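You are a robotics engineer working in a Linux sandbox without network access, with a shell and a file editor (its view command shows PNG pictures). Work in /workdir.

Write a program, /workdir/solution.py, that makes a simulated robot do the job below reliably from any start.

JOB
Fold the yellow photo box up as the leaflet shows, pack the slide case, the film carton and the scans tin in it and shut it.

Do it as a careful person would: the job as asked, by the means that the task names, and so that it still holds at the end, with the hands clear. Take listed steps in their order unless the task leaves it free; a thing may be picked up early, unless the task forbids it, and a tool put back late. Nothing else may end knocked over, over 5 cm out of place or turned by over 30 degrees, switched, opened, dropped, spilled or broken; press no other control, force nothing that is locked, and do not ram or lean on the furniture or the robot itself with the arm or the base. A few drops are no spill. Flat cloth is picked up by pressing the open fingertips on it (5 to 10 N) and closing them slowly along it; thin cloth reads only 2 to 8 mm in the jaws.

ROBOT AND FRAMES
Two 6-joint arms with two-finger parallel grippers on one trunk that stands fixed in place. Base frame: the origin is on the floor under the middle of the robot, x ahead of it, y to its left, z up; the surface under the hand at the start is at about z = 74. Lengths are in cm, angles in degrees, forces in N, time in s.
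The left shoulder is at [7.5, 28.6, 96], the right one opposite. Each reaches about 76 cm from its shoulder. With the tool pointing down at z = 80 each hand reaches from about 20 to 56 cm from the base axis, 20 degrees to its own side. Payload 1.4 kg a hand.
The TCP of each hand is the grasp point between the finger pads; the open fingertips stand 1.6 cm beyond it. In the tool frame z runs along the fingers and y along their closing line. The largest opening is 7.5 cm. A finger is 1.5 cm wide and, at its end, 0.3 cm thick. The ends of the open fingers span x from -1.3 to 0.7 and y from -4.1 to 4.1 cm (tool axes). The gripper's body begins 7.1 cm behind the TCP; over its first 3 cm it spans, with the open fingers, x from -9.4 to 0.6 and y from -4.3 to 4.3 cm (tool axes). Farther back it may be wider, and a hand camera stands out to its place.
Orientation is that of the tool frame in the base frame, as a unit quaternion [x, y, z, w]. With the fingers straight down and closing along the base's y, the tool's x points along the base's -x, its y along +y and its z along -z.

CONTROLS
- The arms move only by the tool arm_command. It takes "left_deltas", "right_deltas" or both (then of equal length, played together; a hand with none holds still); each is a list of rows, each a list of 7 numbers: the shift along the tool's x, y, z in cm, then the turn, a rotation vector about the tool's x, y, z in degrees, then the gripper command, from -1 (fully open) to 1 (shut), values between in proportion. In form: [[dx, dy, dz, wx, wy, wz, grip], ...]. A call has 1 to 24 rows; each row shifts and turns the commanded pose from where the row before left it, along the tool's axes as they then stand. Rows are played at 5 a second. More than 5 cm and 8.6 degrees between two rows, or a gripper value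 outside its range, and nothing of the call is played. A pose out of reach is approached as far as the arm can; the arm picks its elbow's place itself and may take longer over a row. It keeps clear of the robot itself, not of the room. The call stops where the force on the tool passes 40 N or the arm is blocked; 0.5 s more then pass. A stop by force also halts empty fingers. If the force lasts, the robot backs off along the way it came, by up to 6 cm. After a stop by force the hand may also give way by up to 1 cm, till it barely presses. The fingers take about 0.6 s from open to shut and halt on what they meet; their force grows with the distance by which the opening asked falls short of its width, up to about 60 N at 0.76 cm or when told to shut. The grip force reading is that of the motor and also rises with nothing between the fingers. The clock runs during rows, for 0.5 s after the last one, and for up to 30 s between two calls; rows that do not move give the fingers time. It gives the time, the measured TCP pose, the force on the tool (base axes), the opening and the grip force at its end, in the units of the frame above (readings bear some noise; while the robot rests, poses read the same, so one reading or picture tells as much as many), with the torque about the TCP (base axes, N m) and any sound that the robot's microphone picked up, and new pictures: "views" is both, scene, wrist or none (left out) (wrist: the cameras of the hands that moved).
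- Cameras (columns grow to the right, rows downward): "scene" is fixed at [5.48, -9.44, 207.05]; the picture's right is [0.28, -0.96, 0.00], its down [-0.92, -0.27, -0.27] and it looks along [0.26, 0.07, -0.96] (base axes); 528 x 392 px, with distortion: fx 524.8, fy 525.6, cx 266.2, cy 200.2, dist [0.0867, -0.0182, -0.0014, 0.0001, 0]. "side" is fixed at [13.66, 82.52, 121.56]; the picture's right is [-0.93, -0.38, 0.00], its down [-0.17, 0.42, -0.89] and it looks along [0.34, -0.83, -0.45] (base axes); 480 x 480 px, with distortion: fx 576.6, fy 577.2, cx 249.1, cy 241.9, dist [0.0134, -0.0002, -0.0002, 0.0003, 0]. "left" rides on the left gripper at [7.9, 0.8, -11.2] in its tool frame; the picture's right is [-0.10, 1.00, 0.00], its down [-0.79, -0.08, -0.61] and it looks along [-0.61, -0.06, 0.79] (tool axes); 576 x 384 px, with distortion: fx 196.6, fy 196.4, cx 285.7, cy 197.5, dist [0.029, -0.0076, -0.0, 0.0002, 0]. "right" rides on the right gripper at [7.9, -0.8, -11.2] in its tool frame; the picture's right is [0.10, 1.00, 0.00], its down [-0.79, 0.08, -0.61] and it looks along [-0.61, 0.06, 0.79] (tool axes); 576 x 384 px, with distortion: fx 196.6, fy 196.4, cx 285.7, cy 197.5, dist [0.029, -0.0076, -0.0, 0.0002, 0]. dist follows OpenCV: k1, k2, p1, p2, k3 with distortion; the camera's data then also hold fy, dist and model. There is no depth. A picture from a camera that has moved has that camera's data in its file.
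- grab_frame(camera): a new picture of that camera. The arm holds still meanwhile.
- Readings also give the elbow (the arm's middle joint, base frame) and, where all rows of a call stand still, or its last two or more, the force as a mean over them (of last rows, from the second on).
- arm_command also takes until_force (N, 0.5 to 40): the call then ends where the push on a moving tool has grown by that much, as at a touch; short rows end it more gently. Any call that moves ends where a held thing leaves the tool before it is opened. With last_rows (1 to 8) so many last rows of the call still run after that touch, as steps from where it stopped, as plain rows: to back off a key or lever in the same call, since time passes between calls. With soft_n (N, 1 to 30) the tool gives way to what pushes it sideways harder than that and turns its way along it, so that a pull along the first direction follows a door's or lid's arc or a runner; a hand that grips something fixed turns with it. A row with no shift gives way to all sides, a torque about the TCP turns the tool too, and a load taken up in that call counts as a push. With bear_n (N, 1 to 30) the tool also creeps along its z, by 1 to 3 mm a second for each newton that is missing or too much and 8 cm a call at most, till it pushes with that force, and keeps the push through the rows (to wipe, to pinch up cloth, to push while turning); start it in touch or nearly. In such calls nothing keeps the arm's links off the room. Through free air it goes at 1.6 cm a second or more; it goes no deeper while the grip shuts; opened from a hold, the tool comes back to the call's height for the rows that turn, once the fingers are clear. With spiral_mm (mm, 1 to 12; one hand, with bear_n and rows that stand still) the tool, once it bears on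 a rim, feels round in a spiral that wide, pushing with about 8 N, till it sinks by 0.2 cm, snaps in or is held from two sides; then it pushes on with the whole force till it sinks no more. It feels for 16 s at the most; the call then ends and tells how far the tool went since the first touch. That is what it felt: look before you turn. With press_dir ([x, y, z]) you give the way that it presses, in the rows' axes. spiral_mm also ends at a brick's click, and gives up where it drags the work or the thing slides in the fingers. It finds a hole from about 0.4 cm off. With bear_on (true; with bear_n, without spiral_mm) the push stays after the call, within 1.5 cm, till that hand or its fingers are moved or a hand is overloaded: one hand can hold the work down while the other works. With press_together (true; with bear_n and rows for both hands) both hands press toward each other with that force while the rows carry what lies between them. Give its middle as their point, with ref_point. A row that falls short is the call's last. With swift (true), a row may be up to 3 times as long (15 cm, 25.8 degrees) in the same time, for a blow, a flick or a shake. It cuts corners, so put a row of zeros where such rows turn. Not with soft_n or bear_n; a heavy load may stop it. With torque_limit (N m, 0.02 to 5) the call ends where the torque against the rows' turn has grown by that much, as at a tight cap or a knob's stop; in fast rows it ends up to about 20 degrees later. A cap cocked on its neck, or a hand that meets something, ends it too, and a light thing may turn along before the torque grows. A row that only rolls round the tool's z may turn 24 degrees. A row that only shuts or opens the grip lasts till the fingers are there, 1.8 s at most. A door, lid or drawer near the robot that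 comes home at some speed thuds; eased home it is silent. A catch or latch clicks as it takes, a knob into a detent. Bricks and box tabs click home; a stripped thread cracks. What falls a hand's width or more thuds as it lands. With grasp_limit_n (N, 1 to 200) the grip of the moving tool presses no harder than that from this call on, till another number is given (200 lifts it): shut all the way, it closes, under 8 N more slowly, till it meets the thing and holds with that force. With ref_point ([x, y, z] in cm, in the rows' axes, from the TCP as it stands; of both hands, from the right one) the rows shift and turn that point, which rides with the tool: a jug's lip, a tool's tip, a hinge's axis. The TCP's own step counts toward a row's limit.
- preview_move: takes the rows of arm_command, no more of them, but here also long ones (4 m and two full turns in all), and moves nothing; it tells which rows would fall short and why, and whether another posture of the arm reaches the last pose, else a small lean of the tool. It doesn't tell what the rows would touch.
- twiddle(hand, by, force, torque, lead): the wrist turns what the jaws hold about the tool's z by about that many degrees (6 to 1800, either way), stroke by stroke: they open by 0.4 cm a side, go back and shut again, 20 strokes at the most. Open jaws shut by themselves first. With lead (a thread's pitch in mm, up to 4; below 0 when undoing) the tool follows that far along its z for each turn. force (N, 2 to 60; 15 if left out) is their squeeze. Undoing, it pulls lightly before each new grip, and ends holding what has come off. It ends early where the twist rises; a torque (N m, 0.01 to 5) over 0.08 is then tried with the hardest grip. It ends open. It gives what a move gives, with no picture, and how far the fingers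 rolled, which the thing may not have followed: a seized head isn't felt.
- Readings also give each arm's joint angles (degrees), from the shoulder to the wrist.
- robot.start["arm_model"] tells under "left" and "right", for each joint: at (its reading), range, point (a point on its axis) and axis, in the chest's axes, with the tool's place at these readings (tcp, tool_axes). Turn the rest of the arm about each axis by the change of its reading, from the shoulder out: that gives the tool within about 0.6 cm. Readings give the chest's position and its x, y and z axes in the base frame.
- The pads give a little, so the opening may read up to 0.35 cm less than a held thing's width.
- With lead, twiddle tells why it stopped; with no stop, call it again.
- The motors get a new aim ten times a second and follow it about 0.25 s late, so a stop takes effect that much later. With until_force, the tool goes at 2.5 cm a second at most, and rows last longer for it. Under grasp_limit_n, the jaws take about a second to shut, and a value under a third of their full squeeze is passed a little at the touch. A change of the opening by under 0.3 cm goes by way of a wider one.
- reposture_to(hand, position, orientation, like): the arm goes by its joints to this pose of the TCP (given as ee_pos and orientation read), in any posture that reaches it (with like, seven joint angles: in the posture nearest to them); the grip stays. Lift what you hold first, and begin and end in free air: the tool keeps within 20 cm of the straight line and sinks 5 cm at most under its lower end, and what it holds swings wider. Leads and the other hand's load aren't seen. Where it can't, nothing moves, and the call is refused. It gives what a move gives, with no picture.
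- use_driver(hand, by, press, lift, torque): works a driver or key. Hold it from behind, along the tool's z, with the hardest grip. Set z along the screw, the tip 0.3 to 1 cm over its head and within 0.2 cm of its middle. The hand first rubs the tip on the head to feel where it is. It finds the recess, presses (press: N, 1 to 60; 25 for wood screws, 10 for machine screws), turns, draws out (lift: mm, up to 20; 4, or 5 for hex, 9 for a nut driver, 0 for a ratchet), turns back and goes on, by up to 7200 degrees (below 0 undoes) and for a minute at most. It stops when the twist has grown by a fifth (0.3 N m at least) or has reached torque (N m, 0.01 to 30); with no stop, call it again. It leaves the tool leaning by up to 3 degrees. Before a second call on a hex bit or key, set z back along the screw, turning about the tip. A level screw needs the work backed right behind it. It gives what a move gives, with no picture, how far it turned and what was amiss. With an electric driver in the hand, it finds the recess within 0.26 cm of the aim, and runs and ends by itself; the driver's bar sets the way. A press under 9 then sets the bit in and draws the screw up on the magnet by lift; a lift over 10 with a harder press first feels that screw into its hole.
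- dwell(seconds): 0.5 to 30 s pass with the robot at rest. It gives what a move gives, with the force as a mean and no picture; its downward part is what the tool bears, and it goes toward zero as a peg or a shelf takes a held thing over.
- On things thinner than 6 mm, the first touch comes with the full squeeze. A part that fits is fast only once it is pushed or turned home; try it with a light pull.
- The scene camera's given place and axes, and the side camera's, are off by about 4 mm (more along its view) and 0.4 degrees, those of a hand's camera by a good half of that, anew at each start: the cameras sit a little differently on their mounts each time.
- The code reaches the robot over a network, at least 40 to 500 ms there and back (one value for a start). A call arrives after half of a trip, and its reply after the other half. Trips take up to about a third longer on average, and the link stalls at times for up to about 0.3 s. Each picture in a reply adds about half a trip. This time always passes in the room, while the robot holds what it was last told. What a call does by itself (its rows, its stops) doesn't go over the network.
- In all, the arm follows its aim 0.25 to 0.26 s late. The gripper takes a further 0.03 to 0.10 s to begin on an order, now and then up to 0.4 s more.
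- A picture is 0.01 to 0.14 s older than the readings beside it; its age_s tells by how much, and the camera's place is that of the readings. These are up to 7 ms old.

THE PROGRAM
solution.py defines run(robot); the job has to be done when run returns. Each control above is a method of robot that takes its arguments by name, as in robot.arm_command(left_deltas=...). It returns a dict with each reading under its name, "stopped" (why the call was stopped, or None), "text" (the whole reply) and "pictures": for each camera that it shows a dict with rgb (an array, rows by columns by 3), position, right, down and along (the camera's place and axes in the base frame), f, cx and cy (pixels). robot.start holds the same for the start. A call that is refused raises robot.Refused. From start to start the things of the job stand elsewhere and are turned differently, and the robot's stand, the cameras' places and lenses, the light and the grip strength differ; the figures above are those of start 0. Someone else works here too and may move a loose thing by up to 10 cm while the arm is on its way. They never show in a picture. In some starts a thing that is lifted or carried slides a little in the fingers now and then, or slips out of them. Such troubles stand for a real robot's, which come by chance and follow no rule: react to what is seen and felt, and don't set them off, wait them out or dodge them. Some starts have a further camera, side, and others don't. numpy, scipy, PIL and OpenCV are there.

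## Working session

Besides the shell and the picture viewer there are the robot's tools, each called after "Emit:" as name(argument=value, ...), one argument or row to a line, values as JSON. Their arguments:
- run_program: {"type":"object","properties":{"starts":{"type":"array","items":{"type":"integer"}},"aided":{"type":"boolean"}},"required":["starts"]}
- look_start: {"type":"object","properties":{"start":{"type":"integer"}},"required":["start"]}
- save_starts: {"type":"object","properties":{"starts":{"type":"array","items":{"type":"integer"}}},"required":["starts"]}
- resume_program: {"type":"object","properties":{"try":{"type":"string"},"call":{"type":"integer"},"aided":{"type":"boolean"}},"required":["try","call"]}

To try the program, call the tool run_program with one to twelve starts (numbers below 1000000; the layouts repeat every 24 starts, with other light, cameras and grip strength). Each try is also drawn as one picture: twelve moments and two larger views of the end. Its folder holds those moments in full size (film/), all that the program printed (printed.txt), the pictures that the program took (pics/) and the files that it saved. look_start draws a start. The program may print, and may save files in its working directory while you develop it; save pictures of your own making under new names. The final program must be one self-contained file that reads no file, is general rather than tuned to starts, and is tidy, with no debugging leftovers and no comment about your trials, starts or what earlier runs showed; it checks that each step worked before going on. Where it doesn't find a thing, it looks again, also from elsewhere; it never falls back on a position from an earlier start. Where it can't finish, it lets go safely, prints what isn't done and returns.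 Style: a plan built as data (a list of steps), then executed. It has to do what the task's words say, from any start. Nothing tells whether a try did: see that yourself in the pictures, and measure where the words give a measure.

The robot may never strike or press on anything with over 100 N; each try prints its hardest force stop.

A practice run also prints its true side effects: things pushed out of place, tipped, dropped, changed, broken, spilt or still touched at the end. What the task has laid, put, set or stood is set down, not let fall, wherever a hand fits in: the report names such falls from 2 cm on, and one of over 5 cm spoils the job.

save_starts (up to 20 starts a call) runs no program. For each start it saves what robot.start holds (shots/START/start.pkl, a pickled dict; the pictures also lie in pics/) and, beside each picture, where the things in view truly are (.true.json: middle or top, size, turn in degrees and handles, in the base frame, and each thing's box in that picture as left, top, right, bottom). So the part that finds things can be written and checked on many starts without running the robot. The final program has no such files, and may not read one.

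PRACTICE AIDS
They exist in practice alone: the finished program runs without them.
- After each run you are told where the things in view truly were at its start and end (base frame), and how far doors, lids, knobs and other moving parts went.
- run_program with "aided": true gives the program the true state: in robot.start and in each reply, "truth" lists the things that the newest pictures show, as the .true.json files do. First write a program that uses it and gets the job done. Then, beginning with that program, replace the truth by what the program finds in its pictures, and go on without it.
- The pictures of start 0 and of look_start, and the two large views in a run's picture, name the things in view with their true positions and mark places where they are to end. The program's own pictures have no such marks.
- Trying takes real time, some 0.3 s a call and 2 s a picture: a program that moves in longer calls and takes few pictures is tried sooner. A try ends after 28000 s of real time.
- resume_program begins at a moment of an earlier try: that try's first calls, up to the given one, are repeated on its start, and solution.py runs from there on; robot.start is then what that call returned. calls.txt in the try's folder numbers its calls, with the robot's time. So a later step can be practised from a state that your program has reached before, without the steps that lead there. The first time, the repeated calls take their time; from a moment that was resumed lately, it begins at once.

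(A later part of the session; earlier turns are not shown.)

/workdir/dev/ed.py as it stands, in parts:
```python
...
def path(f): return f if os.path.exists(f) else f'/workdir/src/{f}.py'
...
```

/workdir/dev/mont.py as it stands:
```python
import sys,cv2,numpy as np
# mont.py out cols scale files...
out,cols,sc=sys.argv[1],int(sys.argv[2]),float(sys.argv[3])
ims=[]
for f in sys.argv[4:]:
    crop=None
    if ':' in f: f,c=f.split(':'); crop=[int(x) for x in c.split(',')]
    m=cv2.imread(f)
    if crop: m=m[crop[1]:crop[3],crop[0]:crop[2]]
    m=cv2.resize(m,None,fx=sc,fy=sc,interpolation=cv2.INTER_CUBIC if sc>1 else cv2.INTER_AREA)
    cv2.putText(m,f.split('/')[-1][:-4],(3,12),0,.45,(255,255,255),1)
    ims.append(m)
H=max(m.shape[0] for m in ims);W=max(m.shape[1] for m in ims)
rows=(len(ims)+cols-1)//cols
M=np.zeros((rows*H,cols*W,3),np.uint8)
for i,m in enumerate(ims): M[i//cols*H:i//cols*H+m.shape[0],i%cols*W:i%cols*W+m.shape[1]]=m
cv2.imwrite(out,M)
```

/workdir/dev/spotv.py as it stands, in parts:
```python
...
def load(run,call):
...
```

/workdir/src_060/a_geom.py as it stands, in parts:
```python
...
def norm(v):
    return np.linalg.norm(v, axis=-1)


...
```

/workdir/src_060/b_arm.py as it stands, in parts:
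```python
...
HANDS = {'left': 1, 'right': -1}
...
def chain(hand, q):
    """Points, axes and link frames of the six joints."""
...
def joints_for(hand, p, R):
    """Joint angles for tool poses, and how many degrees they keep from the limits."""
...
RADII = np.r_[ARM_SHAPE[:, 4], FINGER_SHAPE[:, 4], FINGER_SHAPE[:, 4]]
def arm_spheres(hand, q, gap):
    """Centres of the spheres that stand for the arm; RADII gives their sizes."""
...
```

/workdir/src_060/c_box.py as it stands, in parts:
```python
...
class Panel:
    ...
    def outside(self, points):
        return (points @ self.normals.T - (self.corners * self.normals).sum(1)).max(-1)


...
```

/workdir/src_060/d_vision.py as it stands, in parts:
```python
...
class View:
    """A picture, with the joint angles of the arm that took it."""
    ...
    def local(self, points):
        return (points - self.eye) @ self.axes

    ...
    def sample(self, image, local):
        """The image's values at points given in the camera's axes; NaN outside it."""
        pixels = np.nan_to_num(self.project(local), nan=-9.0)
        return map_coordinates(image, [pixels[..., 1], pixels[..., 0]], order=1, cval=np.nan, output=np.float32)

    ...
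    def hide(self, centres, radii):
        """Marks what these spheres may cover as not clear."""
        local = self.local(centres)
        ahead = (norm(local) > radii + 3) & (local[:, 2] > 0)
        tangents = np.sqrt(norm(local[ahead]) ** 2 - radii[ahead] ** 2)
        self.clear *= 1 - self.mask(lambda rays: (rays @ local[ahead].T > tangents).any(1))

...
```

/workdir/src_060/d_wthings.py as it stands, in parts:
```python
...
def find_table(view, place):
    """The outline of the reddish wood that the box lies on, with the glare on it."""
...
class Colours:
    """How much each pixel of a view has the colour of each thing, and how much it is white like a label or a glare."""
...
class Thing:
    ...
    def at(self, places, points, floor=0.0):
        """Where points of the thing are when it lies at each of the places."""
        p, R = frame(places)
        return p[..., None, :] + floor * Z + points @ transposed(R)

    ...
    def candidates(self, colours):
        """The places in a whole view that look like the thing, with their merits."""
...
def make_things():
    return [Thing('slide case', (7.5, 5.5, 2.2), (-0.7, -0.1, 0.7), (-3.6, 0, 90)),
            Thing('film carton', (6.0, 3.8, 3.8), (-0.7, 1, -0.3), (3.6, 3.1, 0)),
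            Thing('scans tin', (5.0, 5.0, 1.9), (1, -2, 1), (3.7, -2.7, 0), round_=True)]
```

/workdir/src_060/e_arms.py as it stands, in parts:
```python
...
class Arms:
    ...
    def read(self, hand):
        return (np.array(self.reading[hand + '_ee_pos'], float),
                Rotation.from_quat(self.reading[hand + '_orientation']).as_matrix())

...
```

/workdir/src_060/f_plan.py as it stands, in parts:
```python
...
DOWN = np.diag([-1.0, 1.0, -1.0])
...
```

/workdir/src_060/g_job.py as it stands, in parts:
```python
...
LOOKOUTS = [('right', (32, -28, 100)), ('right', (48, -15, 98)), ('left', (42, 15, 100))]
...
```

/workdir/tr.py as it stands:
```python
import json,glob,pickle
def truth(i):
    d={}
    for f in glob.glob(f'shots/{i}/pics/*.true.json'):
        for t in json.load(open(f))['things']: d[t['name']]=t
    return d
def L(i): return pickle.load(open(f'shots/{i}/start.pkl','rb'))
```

```bash
cd /workdir; cat > /tmp/t1.py <<'E'
import sys,glob,json
sys.path.insert(0,'.')
from tr import *
exec(''.join(open(f).read() for f in sorted(glob.glob('src/[a-h]_*.py'))))
np.set_printoptions(suppress=True,precision=2,linewidth=200)
for h,p in LOOKOUTS+[('right',(42,-22,96)),('right',(46,-15,92)),('right',(44,-12,94)),('left',(40,18,96)),('left',(34,28,100))]: print(h,p,*joints_for(h,np.array(p,float),DOWN))
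from PIL import Image
def pic(f):
    c=json.load(open(f+'.json')); c['rgb']=np.array(Image.open(f+'.png').convert('RGB')); return c
th=make_things()
for n in ('006_scene','050_scene','353_scene'):
    v=View('scene',pic('runs/060_start203/pics/'+n),None)
    c=Colours(v,th)
    for t in th: print(n,t.name,[(p.round(1).tolist(),round(m,2)) for p,m in t.candidates(c)])
cv2.imwrite('/tmp/a.png',cv2.resize(np.hstack([c.own[th[0]],c.white])*255,None,fx=1.2,fy=1.2))
E
python3 /tmp/t1.py; ls dev; grep -l "candidates\|watch" dev/*.py
```

```text
right (32, -28, 100) [ 3.76  7.2  92.38 80.42 90.    3.76] 7.581714282414936
right (48, -15, 98) [ 17.91  60.9   13.76 105.34  90.    17.91] -32.31434614126472
left (42, 15, 100) [20.37 40.55 44.79 94.66 90.   20.37] -6.659606911405518
right (42, -22, 96) [11.2  32.06 67.93 80.01 90.   11.2 ] 7.993702775199111
right (46, -15, 92) [18.67 48.49 49.51 82.   90.   18.67] 5.99797982724813
right (44, -12, 94) [23.   46.45 48.56 84.99 90.   23.  ] 3.0064006110289085
left (40, 18, 96) [17.35 29.57 71.76 78.67 90.   17.35] 9.330408692893599
left (34, 28, 100) [ 3.53 11.65 87.17 81.18 90.    3.53] 6.816545608026374
006_scene slide case [([32.4, -28.3, 33.8], np.float64(-1.22)), ([75.2, -10.5, -92.8], np.float64(-0.33))]
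006_scene film carton [([33.2, -28.1, 60.5], np.float64(1.2)), ([78.1, -10.3, -98.4], np.float64(-0.36))]
006_scene scans tin [([33.0, -29.0, 0.0], np.float64(-2.13)), ([47.9, -24.0, 0.0], np.float64(1.17)), ([78.3, -14.9, 0.0], np.float64(-0.16))]
050_scene slide case [([32.4, -28.4, 33.8], np.float64(-1.21)), ([75.5, -10.7, -91.4], np.float64(-0.36))]
050_scene film carton [([33.2, -28.1, 60.5], np.float64(1.2)), ([78.1, -10.5, -98.4], np.float64(-0.39))]
050_scene scans tin [([33.0, -29.0, 0.0], np.float64(-2.13)), ([47.9, -24.0, 0.0], np.float64(1.17)), ([78.3, -15.0, 0.0], np.float64(-0.15))]
353_scene slide case [([32.2, -28.4, 35.2], np.float64(-1.22)), ([74.4, -10.6, -95.6], np.float64(-0.31))]
353_scene film carton [([33.2, -28.0, 60.5], np.float64(1.2)), ([78.2, -10.4, -98.4], np.float64(-0.38))]
353_scene scans tin [([33.0, -29.0, 0.0], np.float64(-2.12)), ([47.9, -24.0, 0.0], np.float64(1.16)), ([78.1, -15.0, 0.0], np.float64(-0.21))]
aid.py
aimchk.py
ang.py
base0.py
base1.py
bot.py
cam.py
camerr.py
col.npy
costmap.py
crops.py
dbg.py
e1.py
e2.py
e3.py
e4.py
e5.py
e6.py
e7.py
ed.py
errfit.py
fitcol.py
fitk.py
fitk2.py
fitkin.py
folds.py
idn.py
kin.py
leaf.py
lookv.py
maps.py
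maps2.py
mock.py
mock2.py
mockall.sh
mont.py
orth.py
orth2.py
outl.py
pin.py
prev.pkl
reach1.py
reach2.py
rec.py
rect.py
reg.py
regl.py
setd.py
spotreg.py
spotv.py
stops.py
surv.py
tab1.py
tamps.py
tap.py
th1.py
top.py
v1.py
v2.py
v3.py
v4.py
v5.py
v6.py
v7.py
watchreg.py
why.py
x0.py
x1.py
x2.py
x3.py
x_elbow.py
dev/mock.py
dev/mock2.py
dev/surv.py
dev/th1.py
dev/watchreg.py[ WARN:0@2.537] global loadsave.cpp:1063 imwrite_ Unsupported depth image for selected encoder is fallbacked to CV_8U.
```

View /tmp/a.png

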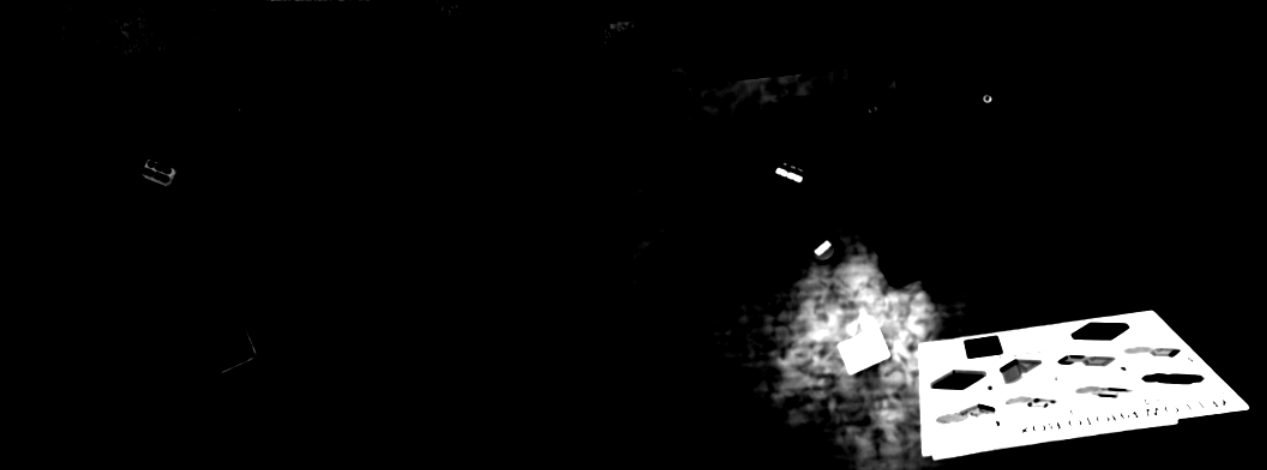

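```bash
cd /workdir; ls runs/060_start200/pics | grep png | tr '\n' ' ' | cut -c1-1500; cat dev/watchreg.py; sed -n 75,357p src/d_vision.py
```

```text
000_left.png 000_right.png 000_scene.png 000_side.png 001_left.png 002_right.png 005_scene.png 006_scene.png 011_left.png 024_left.png 037_left.png 050_left.png 065_left.png 080_left.png 084_scene.png 089_right.png 101_right.png 105_right.png 117_right.png 120_left.png 126_left.png 131_left.png 139_left.png 147_left.png 156_left.png 165_left.png 177_left.png 182_right.png 191_right.png 195_scene.png 196_scene.png 199_right.png 209_left.png 214_left.png 218_left.png 222_left.png 232_right.png 237_right.png 242_scene.png 245_right.png 255_right.png 258_right.png 268_right.png 272_right.png 278_right.png 287_right.png 292_scene.png 293_scene.png 300_right.png 305_right.png 315_right.png 320_right.png 325_scene.png 326_scene.png 333_right.png 338_right.png 343_scene.png 344_scene.png 351_right.png 356_right.png 360_scene.png 361_scene.png 368_right.png 374_right.png 378_scene.png 379_scene.png 386_right.png 393_right.png 397_scene.png 398_scene.png 405_right.png 412_right.png 416_scene.png 417_scene.png 424_right.png 431_right.png 435_scene.png 436_scene.png 443_right.png 450_right.png 454_scene.png 455_scene.png 462_right.png 468_right.png 472_scene.png 473_scene.png 481_right.png 486_right.png 490_scene.png 491_scene.png 498_right.png 504_right.png 508_scene.png 509_scene.png 516_right.png 523_right.png 
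# watchreg.py : merits of true and false candidates in all start pictures and logged scene views
import sys,re,functools,pickle
sys.argv=['x']; sys.path.insert(0,'.')
src=open('dev/spotv.py').read().split("if __name__")[0].replace("rec=pickle.load(open(d+'/rec.pkl','rb'))","rec=REC(d)")
@functools.lru_cache(2)
def REC(d): return pickle.load(open(d+'/rec.pkl','rb'))
exec(src)
G={};Bd={}
def go(tag,v,things,T,table):
    c=Colours(v,things)
    for th in things:
        if th.packed is not None or th.name not in T: continue
        tp=tplace(T[th.name]); cs=th.candidates(c)
        vis=v.sample(v.clear,v.local(th.at(tp,th.corners))); vis=np.nan_to_num(vis).mean()
        good=[k for k in cs if norm(k[0][:2]-tp[:2])<3]; bad=[k for k in cs if norm(k[0][:2]-tp[:2])>=3 and table.outside(k[0])<6 and not any(norm(k[0][:2]-tplace(T[o.name])[:2])<3.5 for o in things if o.name in T)]
        other=[k[1] for k in cs if norm(k[0][:2]-tp[:2])>=3 and any(norm(k[0][:2]-tplace(T[o.name])[:2])<3.5 for o in things if o.name in T)]
        m=max([k[1] for k in good],default=-1)
        if vis>.95:
            e=max(good,key=lambda k:k[1])[0]-tp if good else np.zeros(3); e[2]=0 if th.round else (e[2]+90)%180-90
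            G.setdefault(th.name,[]).append([m,*e])
            if m<.7: print(tag,th.name,'low',round(m,2))
        b=max([k[1] for k in bad],default=-1)
        if b>.6: print(tag,th.name,'false',round(b,2),max(bad,key=lambda k:k[1])[0],'true',round(m,2))
        if max(other,default=-1)>min(.65,9): print(tag,th.name,'other thing',round(max(other),2),'true',round(m,2))
from tr import truth,L
for i in range(24):
    st=L(i); t=truth(i); v=View('scene',st['pictures']['scene'],None); table=find_table(v,np.array(t['yellow photo box']['centre']))
    for h in HANDS:
        q=joints_for(h,np.array(st[h+'_ee_pos']),Rotation.from_quat(st[h+'_orientation']).as_matrix())[0]
        v.hide(arm_spheres(h,q,7.5),RADII+1.5); pv=chain(h,q)[0]; v.hide(np.vstack([np.linspace(pv[k], pv[k + 1], 7) for k in (1, 2)]), np.full(14, 6.5))
    go(f'shot{i}',v,make_things(),t,table)
for d in sorted(glob.glob('runs/048_*')):
    run=d[5:]; n=0
    st=pickle.load(open(sorted(glob.glob(d+'/state_*'))[0],'rb')); table=Outline.__new__(Outline); table.sides=st['table']
    for f in sorted(glob.glob(d+'/view_*.pkl')):
        if pickle.load(open(f,'rb'))[2]!='scene': continue
        call=int(re.findall(r'view_(\d+)',f)[0]); n+=1
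        if n%3: continue
        if run.endswith('46') and call>260: continue
        job,name,T,pic=load(run,call); go(f'{run} {call}',job.view('scene'),job.things,T,table)
for k,v in G.items(): v=np.array(v); print(k,len(v),np.percentile(v[:,0],[0,5,50]).round(2).tolist(),'rms',np.sqrt((v[:,1:]**2).mean(0)).round(2).tolist())

    def __init__(self, start):
        self.slots, mean, spread = {}, [], []
        parts = [('box', [0] * 3, [50] * 3)] + [(name, [0], [0.2]) for name in HINGES]
        for hand, s in HANDS.items():
            parts += [((hand, 'joints'), [0, 0.4, 0.3, 0, -0.3, 0.3], [0.6, 0.5, 0.7, 2.5, 1.5, 2.7]),
                      ((hand, 'stand'), [0.3, 0.35 * s, 0, 0.3 * s, -0.6, 0], [0.3, 0.35, 0.3, 0.35, 0.35, 0.15]),
                      ((hand, 'mount'), [0] * 6, [0.2] * 3 + [0.25] * 3), ((hand, 'play'), [0] * 6, [1] * 6)]
        parts += [(('scene', 'mount'), [0] * 6, [0.5] * 3 + [0.4] * 3), (('scene', 'play'), [0] * 6, [1] * 6)]
        for key, value, sigma in parts:
            self.slots[key] = np.arange(len(mean), len(mean) + len(value))
            mean += value
            spread += sigma
        causes, self.mounts = np.diag(spread), {'scene': None}
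        for hand in HANDS:
            # An error in the wrist's pitch sits nearer to the gripper than its joint does.
            causes[self.slots[hand, 'stand'][0]] += 0.39 * causes[self.slots[hand, 'joints'][3]]
            R = Rotation.from_quat(start[hand + '_orientation']).as_matrix()
            picture = start['pictures'][hand]
            self.mounts[hand] = R.T @ np.subtract(picture['position'], start[hand + '_ee_pos']), R.T @ camera_axes(picture)
        self.x, self.cov = np.array(mean, float), causes @ causes.T

    def __getitem__(self, key):
        return self.x[self.slots[key]]

    def expect(self, key, value=None, spread=None):
        """Sets a part of the estimate and forgets how it depended on the rest."""
        i = self.slots[key]
        if value is not None:
            self.x[i] = value
        if spread is not None:
            self.cov[i], self.cov[:, i] = 0, 0
            self.cov[i, i] = np.square(spread)

    def loosen(self, key, spread):
        i = self.slots[key]
        self.cov[i, i] += np.square(spread)

    def angles(self):
        return {name: float(self[name][0]) for name in HINGES}

    def box(self):
        return frame(self['box'])

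    def true_pose(self, hand, q):
        """Where the tool truly is when its joints read q."""
        p, R = tool_pose(hand, q + self[hand, 'joints'])
        stand, play = self[hand, 'stand'], self[hand, 'play']
        lean = turn(stand[3:])
        return (p - TABLE * Z) @ lean.T + TABLE * Z + stand[:3] + play[:3], turn(play[3:]) @ lean @ R

    def reading_for(self, hand, p, R):
        """What the joints read when the tool truly is at this pose."""
        stand, play = self[hand, 'stand'], self[hand, 'play']
        lean = turn(stand[3:])
        q, _ = joints_for(hand, (p - TABLE * Z - stand[:3] - play[:3]) @ lean + TABLE * Z, lean.T @ turn(-play[3:]) @ R)
        return q - self[hand, 'joints']

    def camera(self, view):
        mount = self[view.name, 'mount']
        if view.name == 'scene':
            mount = mount + self['scene', 'play']
            return view.pose[0] + mount[:3], turn(mount[3:]) @ view.pose[1]
        p, R = self.true_pose(view.name, view.joints)
        offset, axes = self.mounts[view.name]
        return p + R @ (offset + mount[:3]), R @ turn(mount[3:]) @ axes

    def camera_in_box(self, view):
        (eye, axes), (p, R) = self.camera(view), self.box()
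        return (eye - p) @ R, R.T @ axes

    def camera_rates(self, view):
        """How the camera shifts and turns in the box frame as each part of the estimate grows."""
        eye, axes = self.camera_in_box(view)
        shifts, spins = np.zeros((2, len(self.x), 3))
        for key, slot in self.slots.items():
            for i in slot if key == 'box' or key[0] == view.name else ():
                self.x[i] += 0.01
                moved = self.camera_in_box(view)
                self.x[i] -= 0.01
                shifts[i], spins[i] = (moved[0] - eye) / 0.01, np.radians(rotvec(moved[1] @ axes.T)) / 0.01
        return shifts, spins

    def outline(self, view, names, rated=True):
        """The edges of the named panels as the view should show them.

        Gives their points, the outward direction across each (one pixel long), the direction along it where
        its ribbed cut shows, whether card lies behind a plain one, and how many pixels each moves outward as
        each part of the estimate grows.
        """
        poses = panel_poses(self.angles())
        eye, axes = self.camera_in_box(view)
        points = card_points(poses, 'rim', names)
        owner = np.concatenate([[name] * len(PANELS[name].rim) for name in names])
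        outward = np.vstack([PANELS[name].rim_normals @ poses[name][1].T for name in names])
        upward = np.array([poses[name][1][:, 2] for name in owner])
        across = unit(np.cross(np.cross(upward, outward), points - eye))
        across *= np.sign((across * outward).sum(1))[:, None]
        pixel = np.maximum(norm(points - eye)[:, None] / view.picture['f'], 0.06)
        along, thickness = np.cross(upward, outward), CARD * (across * upward).sum(1)
        cut = np.concatenate([RIBBED[name] for name in names]) & ((outward * (eye - points)).sum(1) > 0)
        cut &= np.minimum(abs(thickness) / 1.7, norm(np.cross(along, unit(points - eye))) / 8.5) > pixel[:, 0]
        points = points + upward * (np.sign(thickness) * ~cut)[:, None] * CARD / 2
        distance = norm(points - eye)
        behind = card_depth(poses, eye, unit(points + across * 0.06 - eye))
        free = (behind > distance + 0.7) & (card_depth(poses, eye, unit(points - eye)) > distance - 0.7)
        backed = np.isfinite(card_depth(poses, eye, unit(points + across * pixel * 3 - eye)))
        free &= cut | (backed == np.isfinite(behind))
        local = (points - eye) @ axes
        free &= view.sample(view.clear, local) > 0.9
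        shifts, spins = self.camera_rates(view) if rated else np.zeros((2, len(self.x), 3))
        rates = -across @ shifts.T - np.cross(points - eye, across) @ spins.T
        for name in names:
            mine, hinge = owner == name, name
            while hinge != 'base':
                p, R = poses[hinge]
                arm = points[mine] - p - R @ PANELS[hinge].hinge
                rates[mine, self.slots[hinge][0]] = np.radians(np.cross(arm, across[mine]) @ R @ PANELS[hinge].axis)
                hinge = PANELS[hinge].parent
        parts = local, across * pixel @ axes, along @ axes * cut[:, None], backed & ~cut, rates / pixel, owner
        return [part[free] for part in parts]

    def fit(self, view, hinges=()):
        """Updates the estimate from the card's edges; gives the share of them that was found."""
        self.expect((view.name, 'play'), 0, [0.15] * 3 + [0.1 if view.name == 'scene' else 0.35] * 3)
        if not hinges:
            return self.match(view, list(PANELS))
        prior, cov = self.x.copy(), self.cov.copy()
        self.match(view, [name for name in PANELS if not any(name in family(hinge) for hinge in hinges)])
        for _ in range(2):
            angles = [self.search(view, hinge) for hinge in hinges]
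            self.x, self.cov = prior.copy(), cov.copy()
            for hinge, angle in zip(hinges, angles):
                self.expect(hinge, angle, 3)
            share = self.match(view, list(PANELS))
            if share and all(2 * self.seen[hinge][0] >= self.seen[hinge][1] for hinge in hinges):
                break
        return share

    def decide(self, view, guesses):
        """Fits the view with each of several sets of hinge angles and keeps the best fit; tells whether there was one."""
        prior, results = (self.x, self.cov), []
        for angles, anew in product(guesses, (False, True)):
            self.x, self.cov = prior[0].copy(), prior[1].copy()
            for name, angle in angles.items():
                self.expect(name, angle, 4)
            if anew:
                self.expect('box', find_box(view, self.angles(), self['box'], (5, 5, 8)), [1, 1, 3])
            if self.fit(view):
                merit = sum(1.5 * good - 0.5 * total for good, total in self.seen.values()) - 12 * anew
                results.append((merit, self.x, self.cov))
        _, self.x, self.cov = max(results, key=lambda result: result[0], default=(0, *prior))
        return bool(results)

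    def search(self, view, hinge):
        """Sets a hinge to the angle that explains the view best, nearness to the expected one counting a little."""
        expected, scores = self[hinge][0], {}
        for angle in np.arange(0, 91 if 'side' in hinge else 103, 3.0):
            self.expect(hinge, angle)
            local, across, along, backed = self.outline(view, family(hinge), False)[:4]
            offset, found = find_edges(view, local, across, along, backed, np.full(len(local), 5), 5)
            support = np.where(found, 1 - abs(offset) / 8, -0.5) * np.where(backed, 0.5, 1)
            scores[angle] = support.sum() - abs(angle - expected) / 8
        self.expect(hinge, max(scores, key=scores.get))
        return self[hinge][0]

    def match(self, view, names):
        prior, stiffness, cov = self.x.copy(), np.linalg.inv(self.cov), self.cov
        for widest in (30, 22, 14, 9, 6, 4, 3):
            local, across, along, backed, rates, owner = self.outline(view, names)
            if len(local) < 30:
                break
            reach = np.clip(3 * np.sqrt(((rates @ self.cov) * rates).sum(1)), 3, widest)
            offset, found = find_edges(view, local, across, along, backed, reach, widest)
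            step = np.zeros(len(prior))
            for scale in (2, 1, 0.5, 0.5):
                miss = offset - rates @ step
                weight = found / (1 + (miss / (scale * reach)) ** 2) ** 2 / (0.8 * reach) ** 2
                information = stiffness + rates.T @ (rates * weight[:, None])
                step = np.linalg.solve(information, rates.T @ (weight * offset) + stiffness @ (prior - self.x))
            self.x += step
            cov = np.linalg.inv(information)
        else:
            good = found & (abs(miss) < 2)
            share = good[~backed].sum() / max((~backed).sum(), 40)
            self.seen = {name: (int(good[owner == name].sum()), int((owner == name).sum())) for name in PANELS}
            if share > 0.5:
                self.cov = cov
                return share
        self.x = prior
        return 0.0


def find_edges(view, local, across, along, backed, reach, widest):
    """For each expected edge point: how many pixels outward it truly lies, and whether it was found."""
    steps = np.arange(-widest - 3, widest + 3.1, 0.5)
    line = local[:, None] + across[:, None] * steps[:, None]
    yellow, tint, light = (view.sample(image, line) for image in (view.yellow, view.tint, view.light))
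    windows = np.lib.stride_tricks.sliding_window_view(np.stack([yellow, tint, light]), 13, axis=-1)
    inner, outer = windows[..., :6].mean(-1), windows[..., 7:].mean(-1)
    shade = np.minimum(abs(inner[2] - outer[2]) / (inner[2] + outer[2] + 10) * 12, 1.2) * np.minimum(inner[0], outer[0])
    score = np.nan_to_num(np.where(backed[:, None], shade, inner[0] - outer[0]))
    cut, away = along.any(1), abs(steps[6:-6]) / reach[:, None]
    score[cut] = ribs(view, line[cut], along[cut])[:, 6:-6]
    best = np.where(away > 1, -1, score - 0.2 * away).argmax(1)
    rows = np.arange(len(best))
    profile = np.nan_to_num(np.where(backed[:, None], windows[2][rows, best], windows[1][rows, best]))
    drop = profile[:, :1] - profile[:, -1:]
    inside = np.clip((profile - profile[:, -1:]) / np.where(abs(drop) < 1, 1, drop), 0, 1)
    return steps[best] + np.where(cut, 3, 0.5 * (inside.sum(1) - 0.5)), score[rows, best] > 0.45


def ribs(view, lines, along):
    """For points on lines across some edges, how much light and dark take turns along the edge."""
    light = view.sample(view.light, lines[:, :, None] + along[:, None, None] * np.linspace(-0.5, 0.5, 9)[:, None])
    turns = (abs(np.diff(light)).sum(-1) - abs(light[..., -1] - light[..., 0])) / (light.mean(-1) + 25)
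    return np.sqrt(gaussian_filter1d(abs(np.nan_to_num(turns)), 3.0, axis=1)) - 0.1


def best_place(score, middle, span, step):
    """The place (x, y, yaw) with the highest score, which is a function of many poses."""
    def rate(middle, span, step):
        xs, ys, yaws = (m + np.arange(-s, s + 1e-6, d) for m, s, d in zip(middle, span, step))
        places = grid(yaws, xs, ys)[:, [1, 2, 0]]
        return places, np.concatenate([score(*frame(part)) for part in np.split(places, len(yaws))])

    (rough, merits), step, peaks = rate(middle, span, step), np.array(step), []
    for _ in range(5):
        best = rough[merits.argmax()]
        merits[norm((rough - best) / step) < 2] = -np.inf
        for size in (step, step / 3):
            places, scores = rate(best, size, size / 3)
            best = places[scores.argmax()]
        peaks.append((scores.max(), best))
    return max(peaks, key=lambda peak: peak[0])[1]


def gathered(view, image, p, R, points):
    """The sum of an image over some points, for each of their poses."""
    return np.nan_to_num(view.sample(image, view.local(p[:, None] + points @ transposed(R)))).sum(1)


def find_box(view, angles, middle, span):
    """Rough place of the box, folded to these angles."""
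    card, around = card_points(panel_poses(angles), 'face'), grid(np.arange(-18, 19, 2.0), np.arange(-23, 36, 2.0), 0)
    apart = cKDTree(card[:, :2]).query(around[:, :2])[0]
    ring, image = around[(apart > 1.2) & (apart < 3.5)], (2 * view.yellow - 1) * view.clear
    return best_place(lambda p, R: gathered(view, image, p, R, card[::9]) - gathered(view, image, p, R, ring),
                      middle, span, (2.5, 2.5, 8))


def leaflet_face(across, up):
    """Points on the leaflet's face, from the middle of its foot."""
    across, up = np.broadcast_arrays(across, up)
    return np.stack([14.4 * up, across, 26.5 * up], -1).reshape(-1, 3)


def find_leaflet(views, table, box):
    """The place of the bright leaflet with its yellow drawings; the box, which lies near it, has to be hidden in the views."""
    across, up = np.linspace(-20, 20, 15), np.linspace(0.03, 0.96, 10)
    face, foot = leaflet_face(across[:, None], up), leaflet_face(across, 0)
    ring = np.vstack([foot - 1.2 * X, foot - 2.5 * X, foot - 4 * X, leaflet_face(22.2, up), leaflet_face(-22.2, up)])
    drawings = np.vstack([leaflet_face(np.arange(-15, 16, 10)[:, None], [0.44, 0.73]), leaflet_face([-10, 10], 0.15)])
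    drawings = (drawings[:, None] + leaflet_face([-1.2, 0, 1.2, 0], [0, 0.04, 0, -0.04])).reshape(-1, 3)
    images = {}
    for view in views:
        if (view.yellow > 0.9).sum() > 500:
            bright = cv2.morphologyEx(view.rgb[..., 1], cv2.MORPH_CLOSE, np.ones((7, 7)))
            bright /= np.percentile(view.rgb[view.yellow > 0.9, 1], 60)
            images[view] = np.clip((bright - 0.85) / 0.15, -1, 1) * view.clear

    def score(p, R):
        astray = table.outside(p[:, None] + foot @ transposed(R))
        total = -20 * (np.maximum(astray.min(1) - 4, 0) + np.maximum(norm(p - box) - 40, 0)) - np.maximum(astray.max(1) - 8, 0)
        for view, image in images.items():
            facing = np.maximum((unit(view.eye - p - R @ face.mean(0)) * (R @ [-0.88, 0, 0.48])).sum(1), 0.1)
            total += facing * (gathered(view, image, p, R, face) + 3 * gathered(view, view.yellow * view.clear, p, R, drawings))
            total -= gathered(view, np.maximum(image, 0), p, R, ring)
        return total

    return best_place(score, (57, 18, 0), (30, 36, 56), (3, 3, 8))
```

View /workdir/runs/060_start200/film.png

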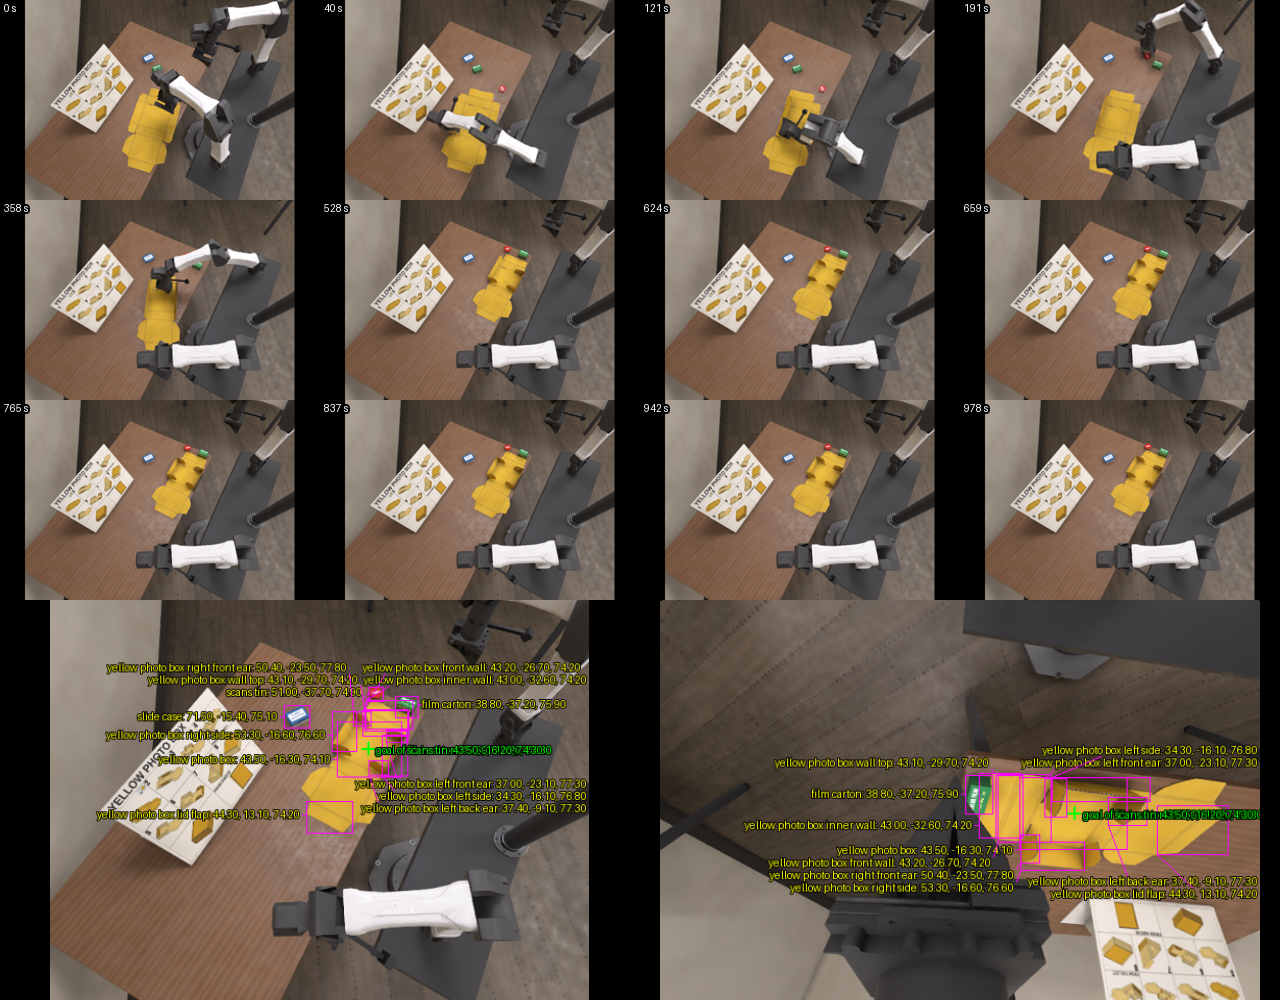

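```bash
cd /workdir; P=runs/060_start200/pics; python3 dev/mont.py /tmp/a.png 4 0.62 $P/165_left.png $P/177_left.png $P/182_right.png $P/191_right.png $P/195_scene.png $P/199_right.png $P/209_left.png $P/214_left.png $P/218_left.png $P/222_left.png $P/232_right.png $P/237_right.png $P/242_scene.png $P/245_right.png $P/255_right.png $P/258_right.png $P/268_right.png $P/272_right.png $P/278_right.png $P/287_right.png $P/292_scene.png $P/300_right.png $P/305_right.png $P/315_right.png
```

```text
(no output)
```

View /tmp/a.png

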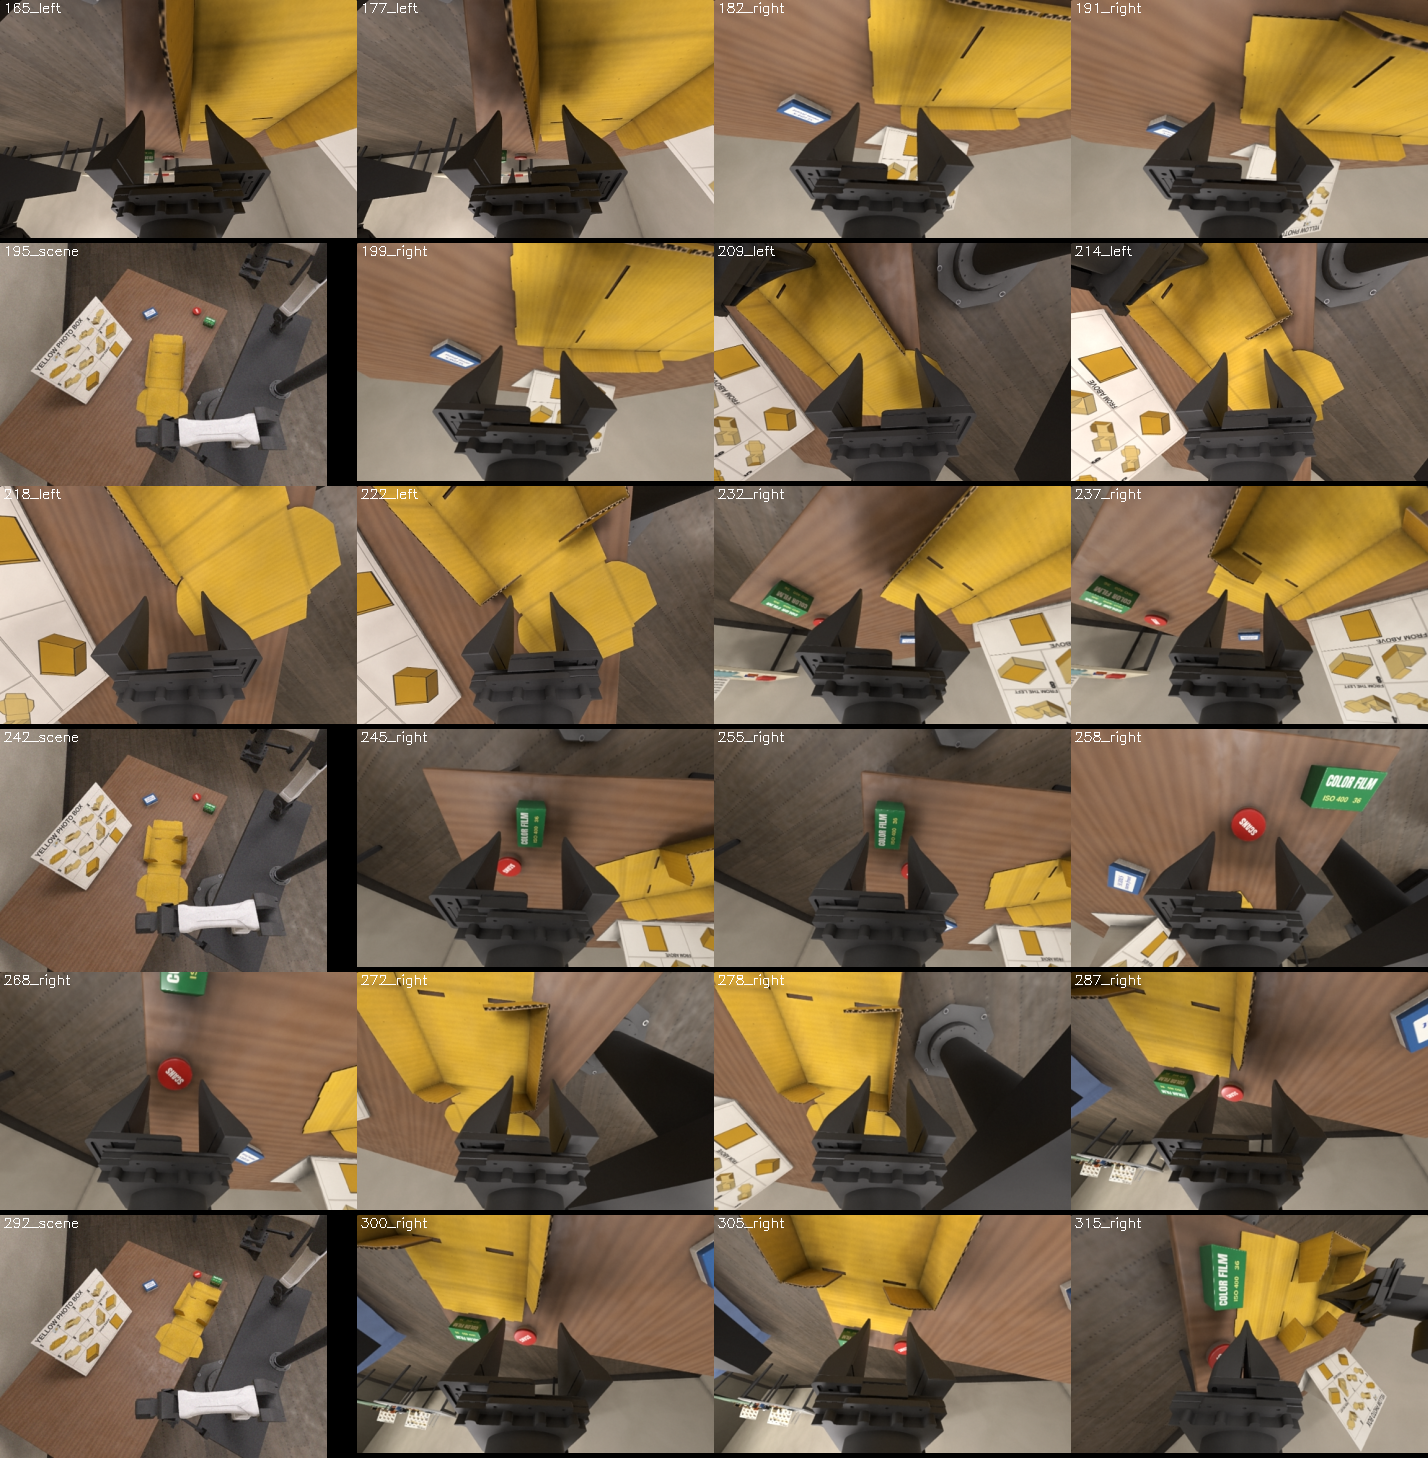

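```bash
cd /workdir; ls -d runs/048_* | head -3; cat > /tmp/t2.py <<'E'
import sys,glob,json
sys.path.insert(0,'.')
from tr import *
src=''.join(open(f).read() for f in sorted(glob.glob('src/[a-h]_*.py')))
exec(src)
np.set_printoptions(suppress=True,precision=2,linewidth=200)
G={}
ids=sorted(int(d.split('/')[1]) for d in glob.glob('shots/*'))
print(len(ids))
for i in ids[int(sys.argv[1])::2]:
    st=L(i); T=truth(i); v=View('scene',st['pictures']['scene'],None); table=find_table(v,np.array(T['yellow photo box']['centre']))
    for h in HANDS:
        q=joints_for(h,np.array(st[h+'_ee_pos']),Rotation.from_quat(st[h+'_orientation']).as_matrix())[0]
        v.hide(arm_spheres(h,q,7.5),RADII+1.5); pv=chain(h,q)[0]; v.hide(np.vstack([np.linspace(pv[k], pv[k + 1], 7) for k in (1, 2)]), np.full(14, 6.5))
    things=make_things(); c=Colours(v,things)
    tplace=lambda t:np.array([*t['centre'][:2],t['yaw']])
    for th in things:
        if th.name not in T: continue
        tp=tplace(T[th.name]); cs=th.candidates(c)
        vis=np.nan_to_num(v.sample(v.clear,v.local(th.at(tp,th.corners)))).mean()
        good=[k for k in cs if norm(k[0][:2]-tp[:2])<3]; bad=[k for k in cs if norm(k[0][:2]-tp[:2])>=3 and table.outside(k[0])<6]
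        m=max([k[1] for k in good],default=-1)
        if vis>.95:
            e=max(good,key=lambda k:k[1])[0]-tp if good else np.zeros(3); e[2]=0 if th.round else (e[2]+90)%180-90
            G.setdefault(th.name,[]).append([m,*e])
            if m<.7: print(i,th.name,'low',round(m,2))
        b=max([k[1] for k in bad],default=-1)
        if b>.55: print(i,th.name,'false',round(b,2),max(bad,key=lambda k:k[1])[0],'true',round(m,2))
for k,v in G.items(): v=np.array(v); print(k,len(v),np.percentile(v[:,0],[0,5,50]).round(2).tolist(),'rms',np.sqrt((v[:,1:]**2).mean(0)).round(2).tolist())
E
time (python3 /tmp/t2.py 0 > /tmp/o0 & python3 /tmp/t2.py 1 > /tmp/o1; wait); cat /tmp/o0 /tmp/o1
python3 -c "
from PIL import Image; import numpy as np
a=np.array(Image.open('runs/060_start203/pics/353_scene.png').convert('RGB')).astype(float)
for y,x in ((265,185),(275,195),(290,230),(330,170),(250,120),(200,80),(320,190),(305,195)): print(y,x,a[y-2:y+3,x-2:x+3].mean((0,1)).round())"
```

```text
runs/048_start25
runs/048_start27
runs/048_start29
83
8 film carton false 0.57 [ 71.31 -15.43  49.22] true 1.06
22 film carton false 0.63 [ 49.81  23.   -70.31] true 1.22
1002 film carton false 0.68 [ 44.68 -16.18 -14.06] true 1.22
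1002 scans tin false 0.61 [ 45.17 -16.91   0.  ] true 1.13
1010 slide case false 0.65 [65.54 13.68 80.16] true 0.35
1010 scans tin false 0.7 [ 30.49 -10.38   0.  ] true 0.77
1020 slide case false 0.6 [ 65.66  -5.53 -87.19] true 0.89
1036 slide case false 0.65 [ 81.54  -9.54 -91.41] true 1.24
1150 slide case low -1
film carton 30 [0.96, 1.01, 1.18] rms [0.59, 0.49, 1.6]
scans tin 25 [0.77, 0.85, 1.12] rms [0.6, 0.52, 0.0]
slide case 22 [-1.0, 0.9, 1.18] rms [0.61, 0.49, 0.69]
83
17 film carton false 0.58 [ 33.98 -21.12 -45.  ] true -1
1023 film carton false 0.62 [ 53.3  -30.61  14.06] true 0.96
1047 slide case low 0.6
1093 slide case false 0.59 [ 55.73   7.18 -87.19] true -1
slide case 22 [0.6, 0.71, 1.11] rms [0.51, 0.52, 0.6]
film carton 27 [0.84, 0.97, 1.16] rms [0.53, 0.52, 1.5]
scans tin 18 [0.88, 0.91, 1.12] rms [0.63, 0.53, 0.0]
265 185 [117. 104. 103.]
275 195 [127. 129. 143.]
290 230 [103.  91.  89.]
330 170 [105.  90.  84.]
250 120 [110.  95.  91.]
200 80 [104.  89.  83.]
320 190 [103.  91.  90.]
305 195 [119. 127. 143.]
real	1m1.528s
user	2m0.085s
sys	0m0.345s
```

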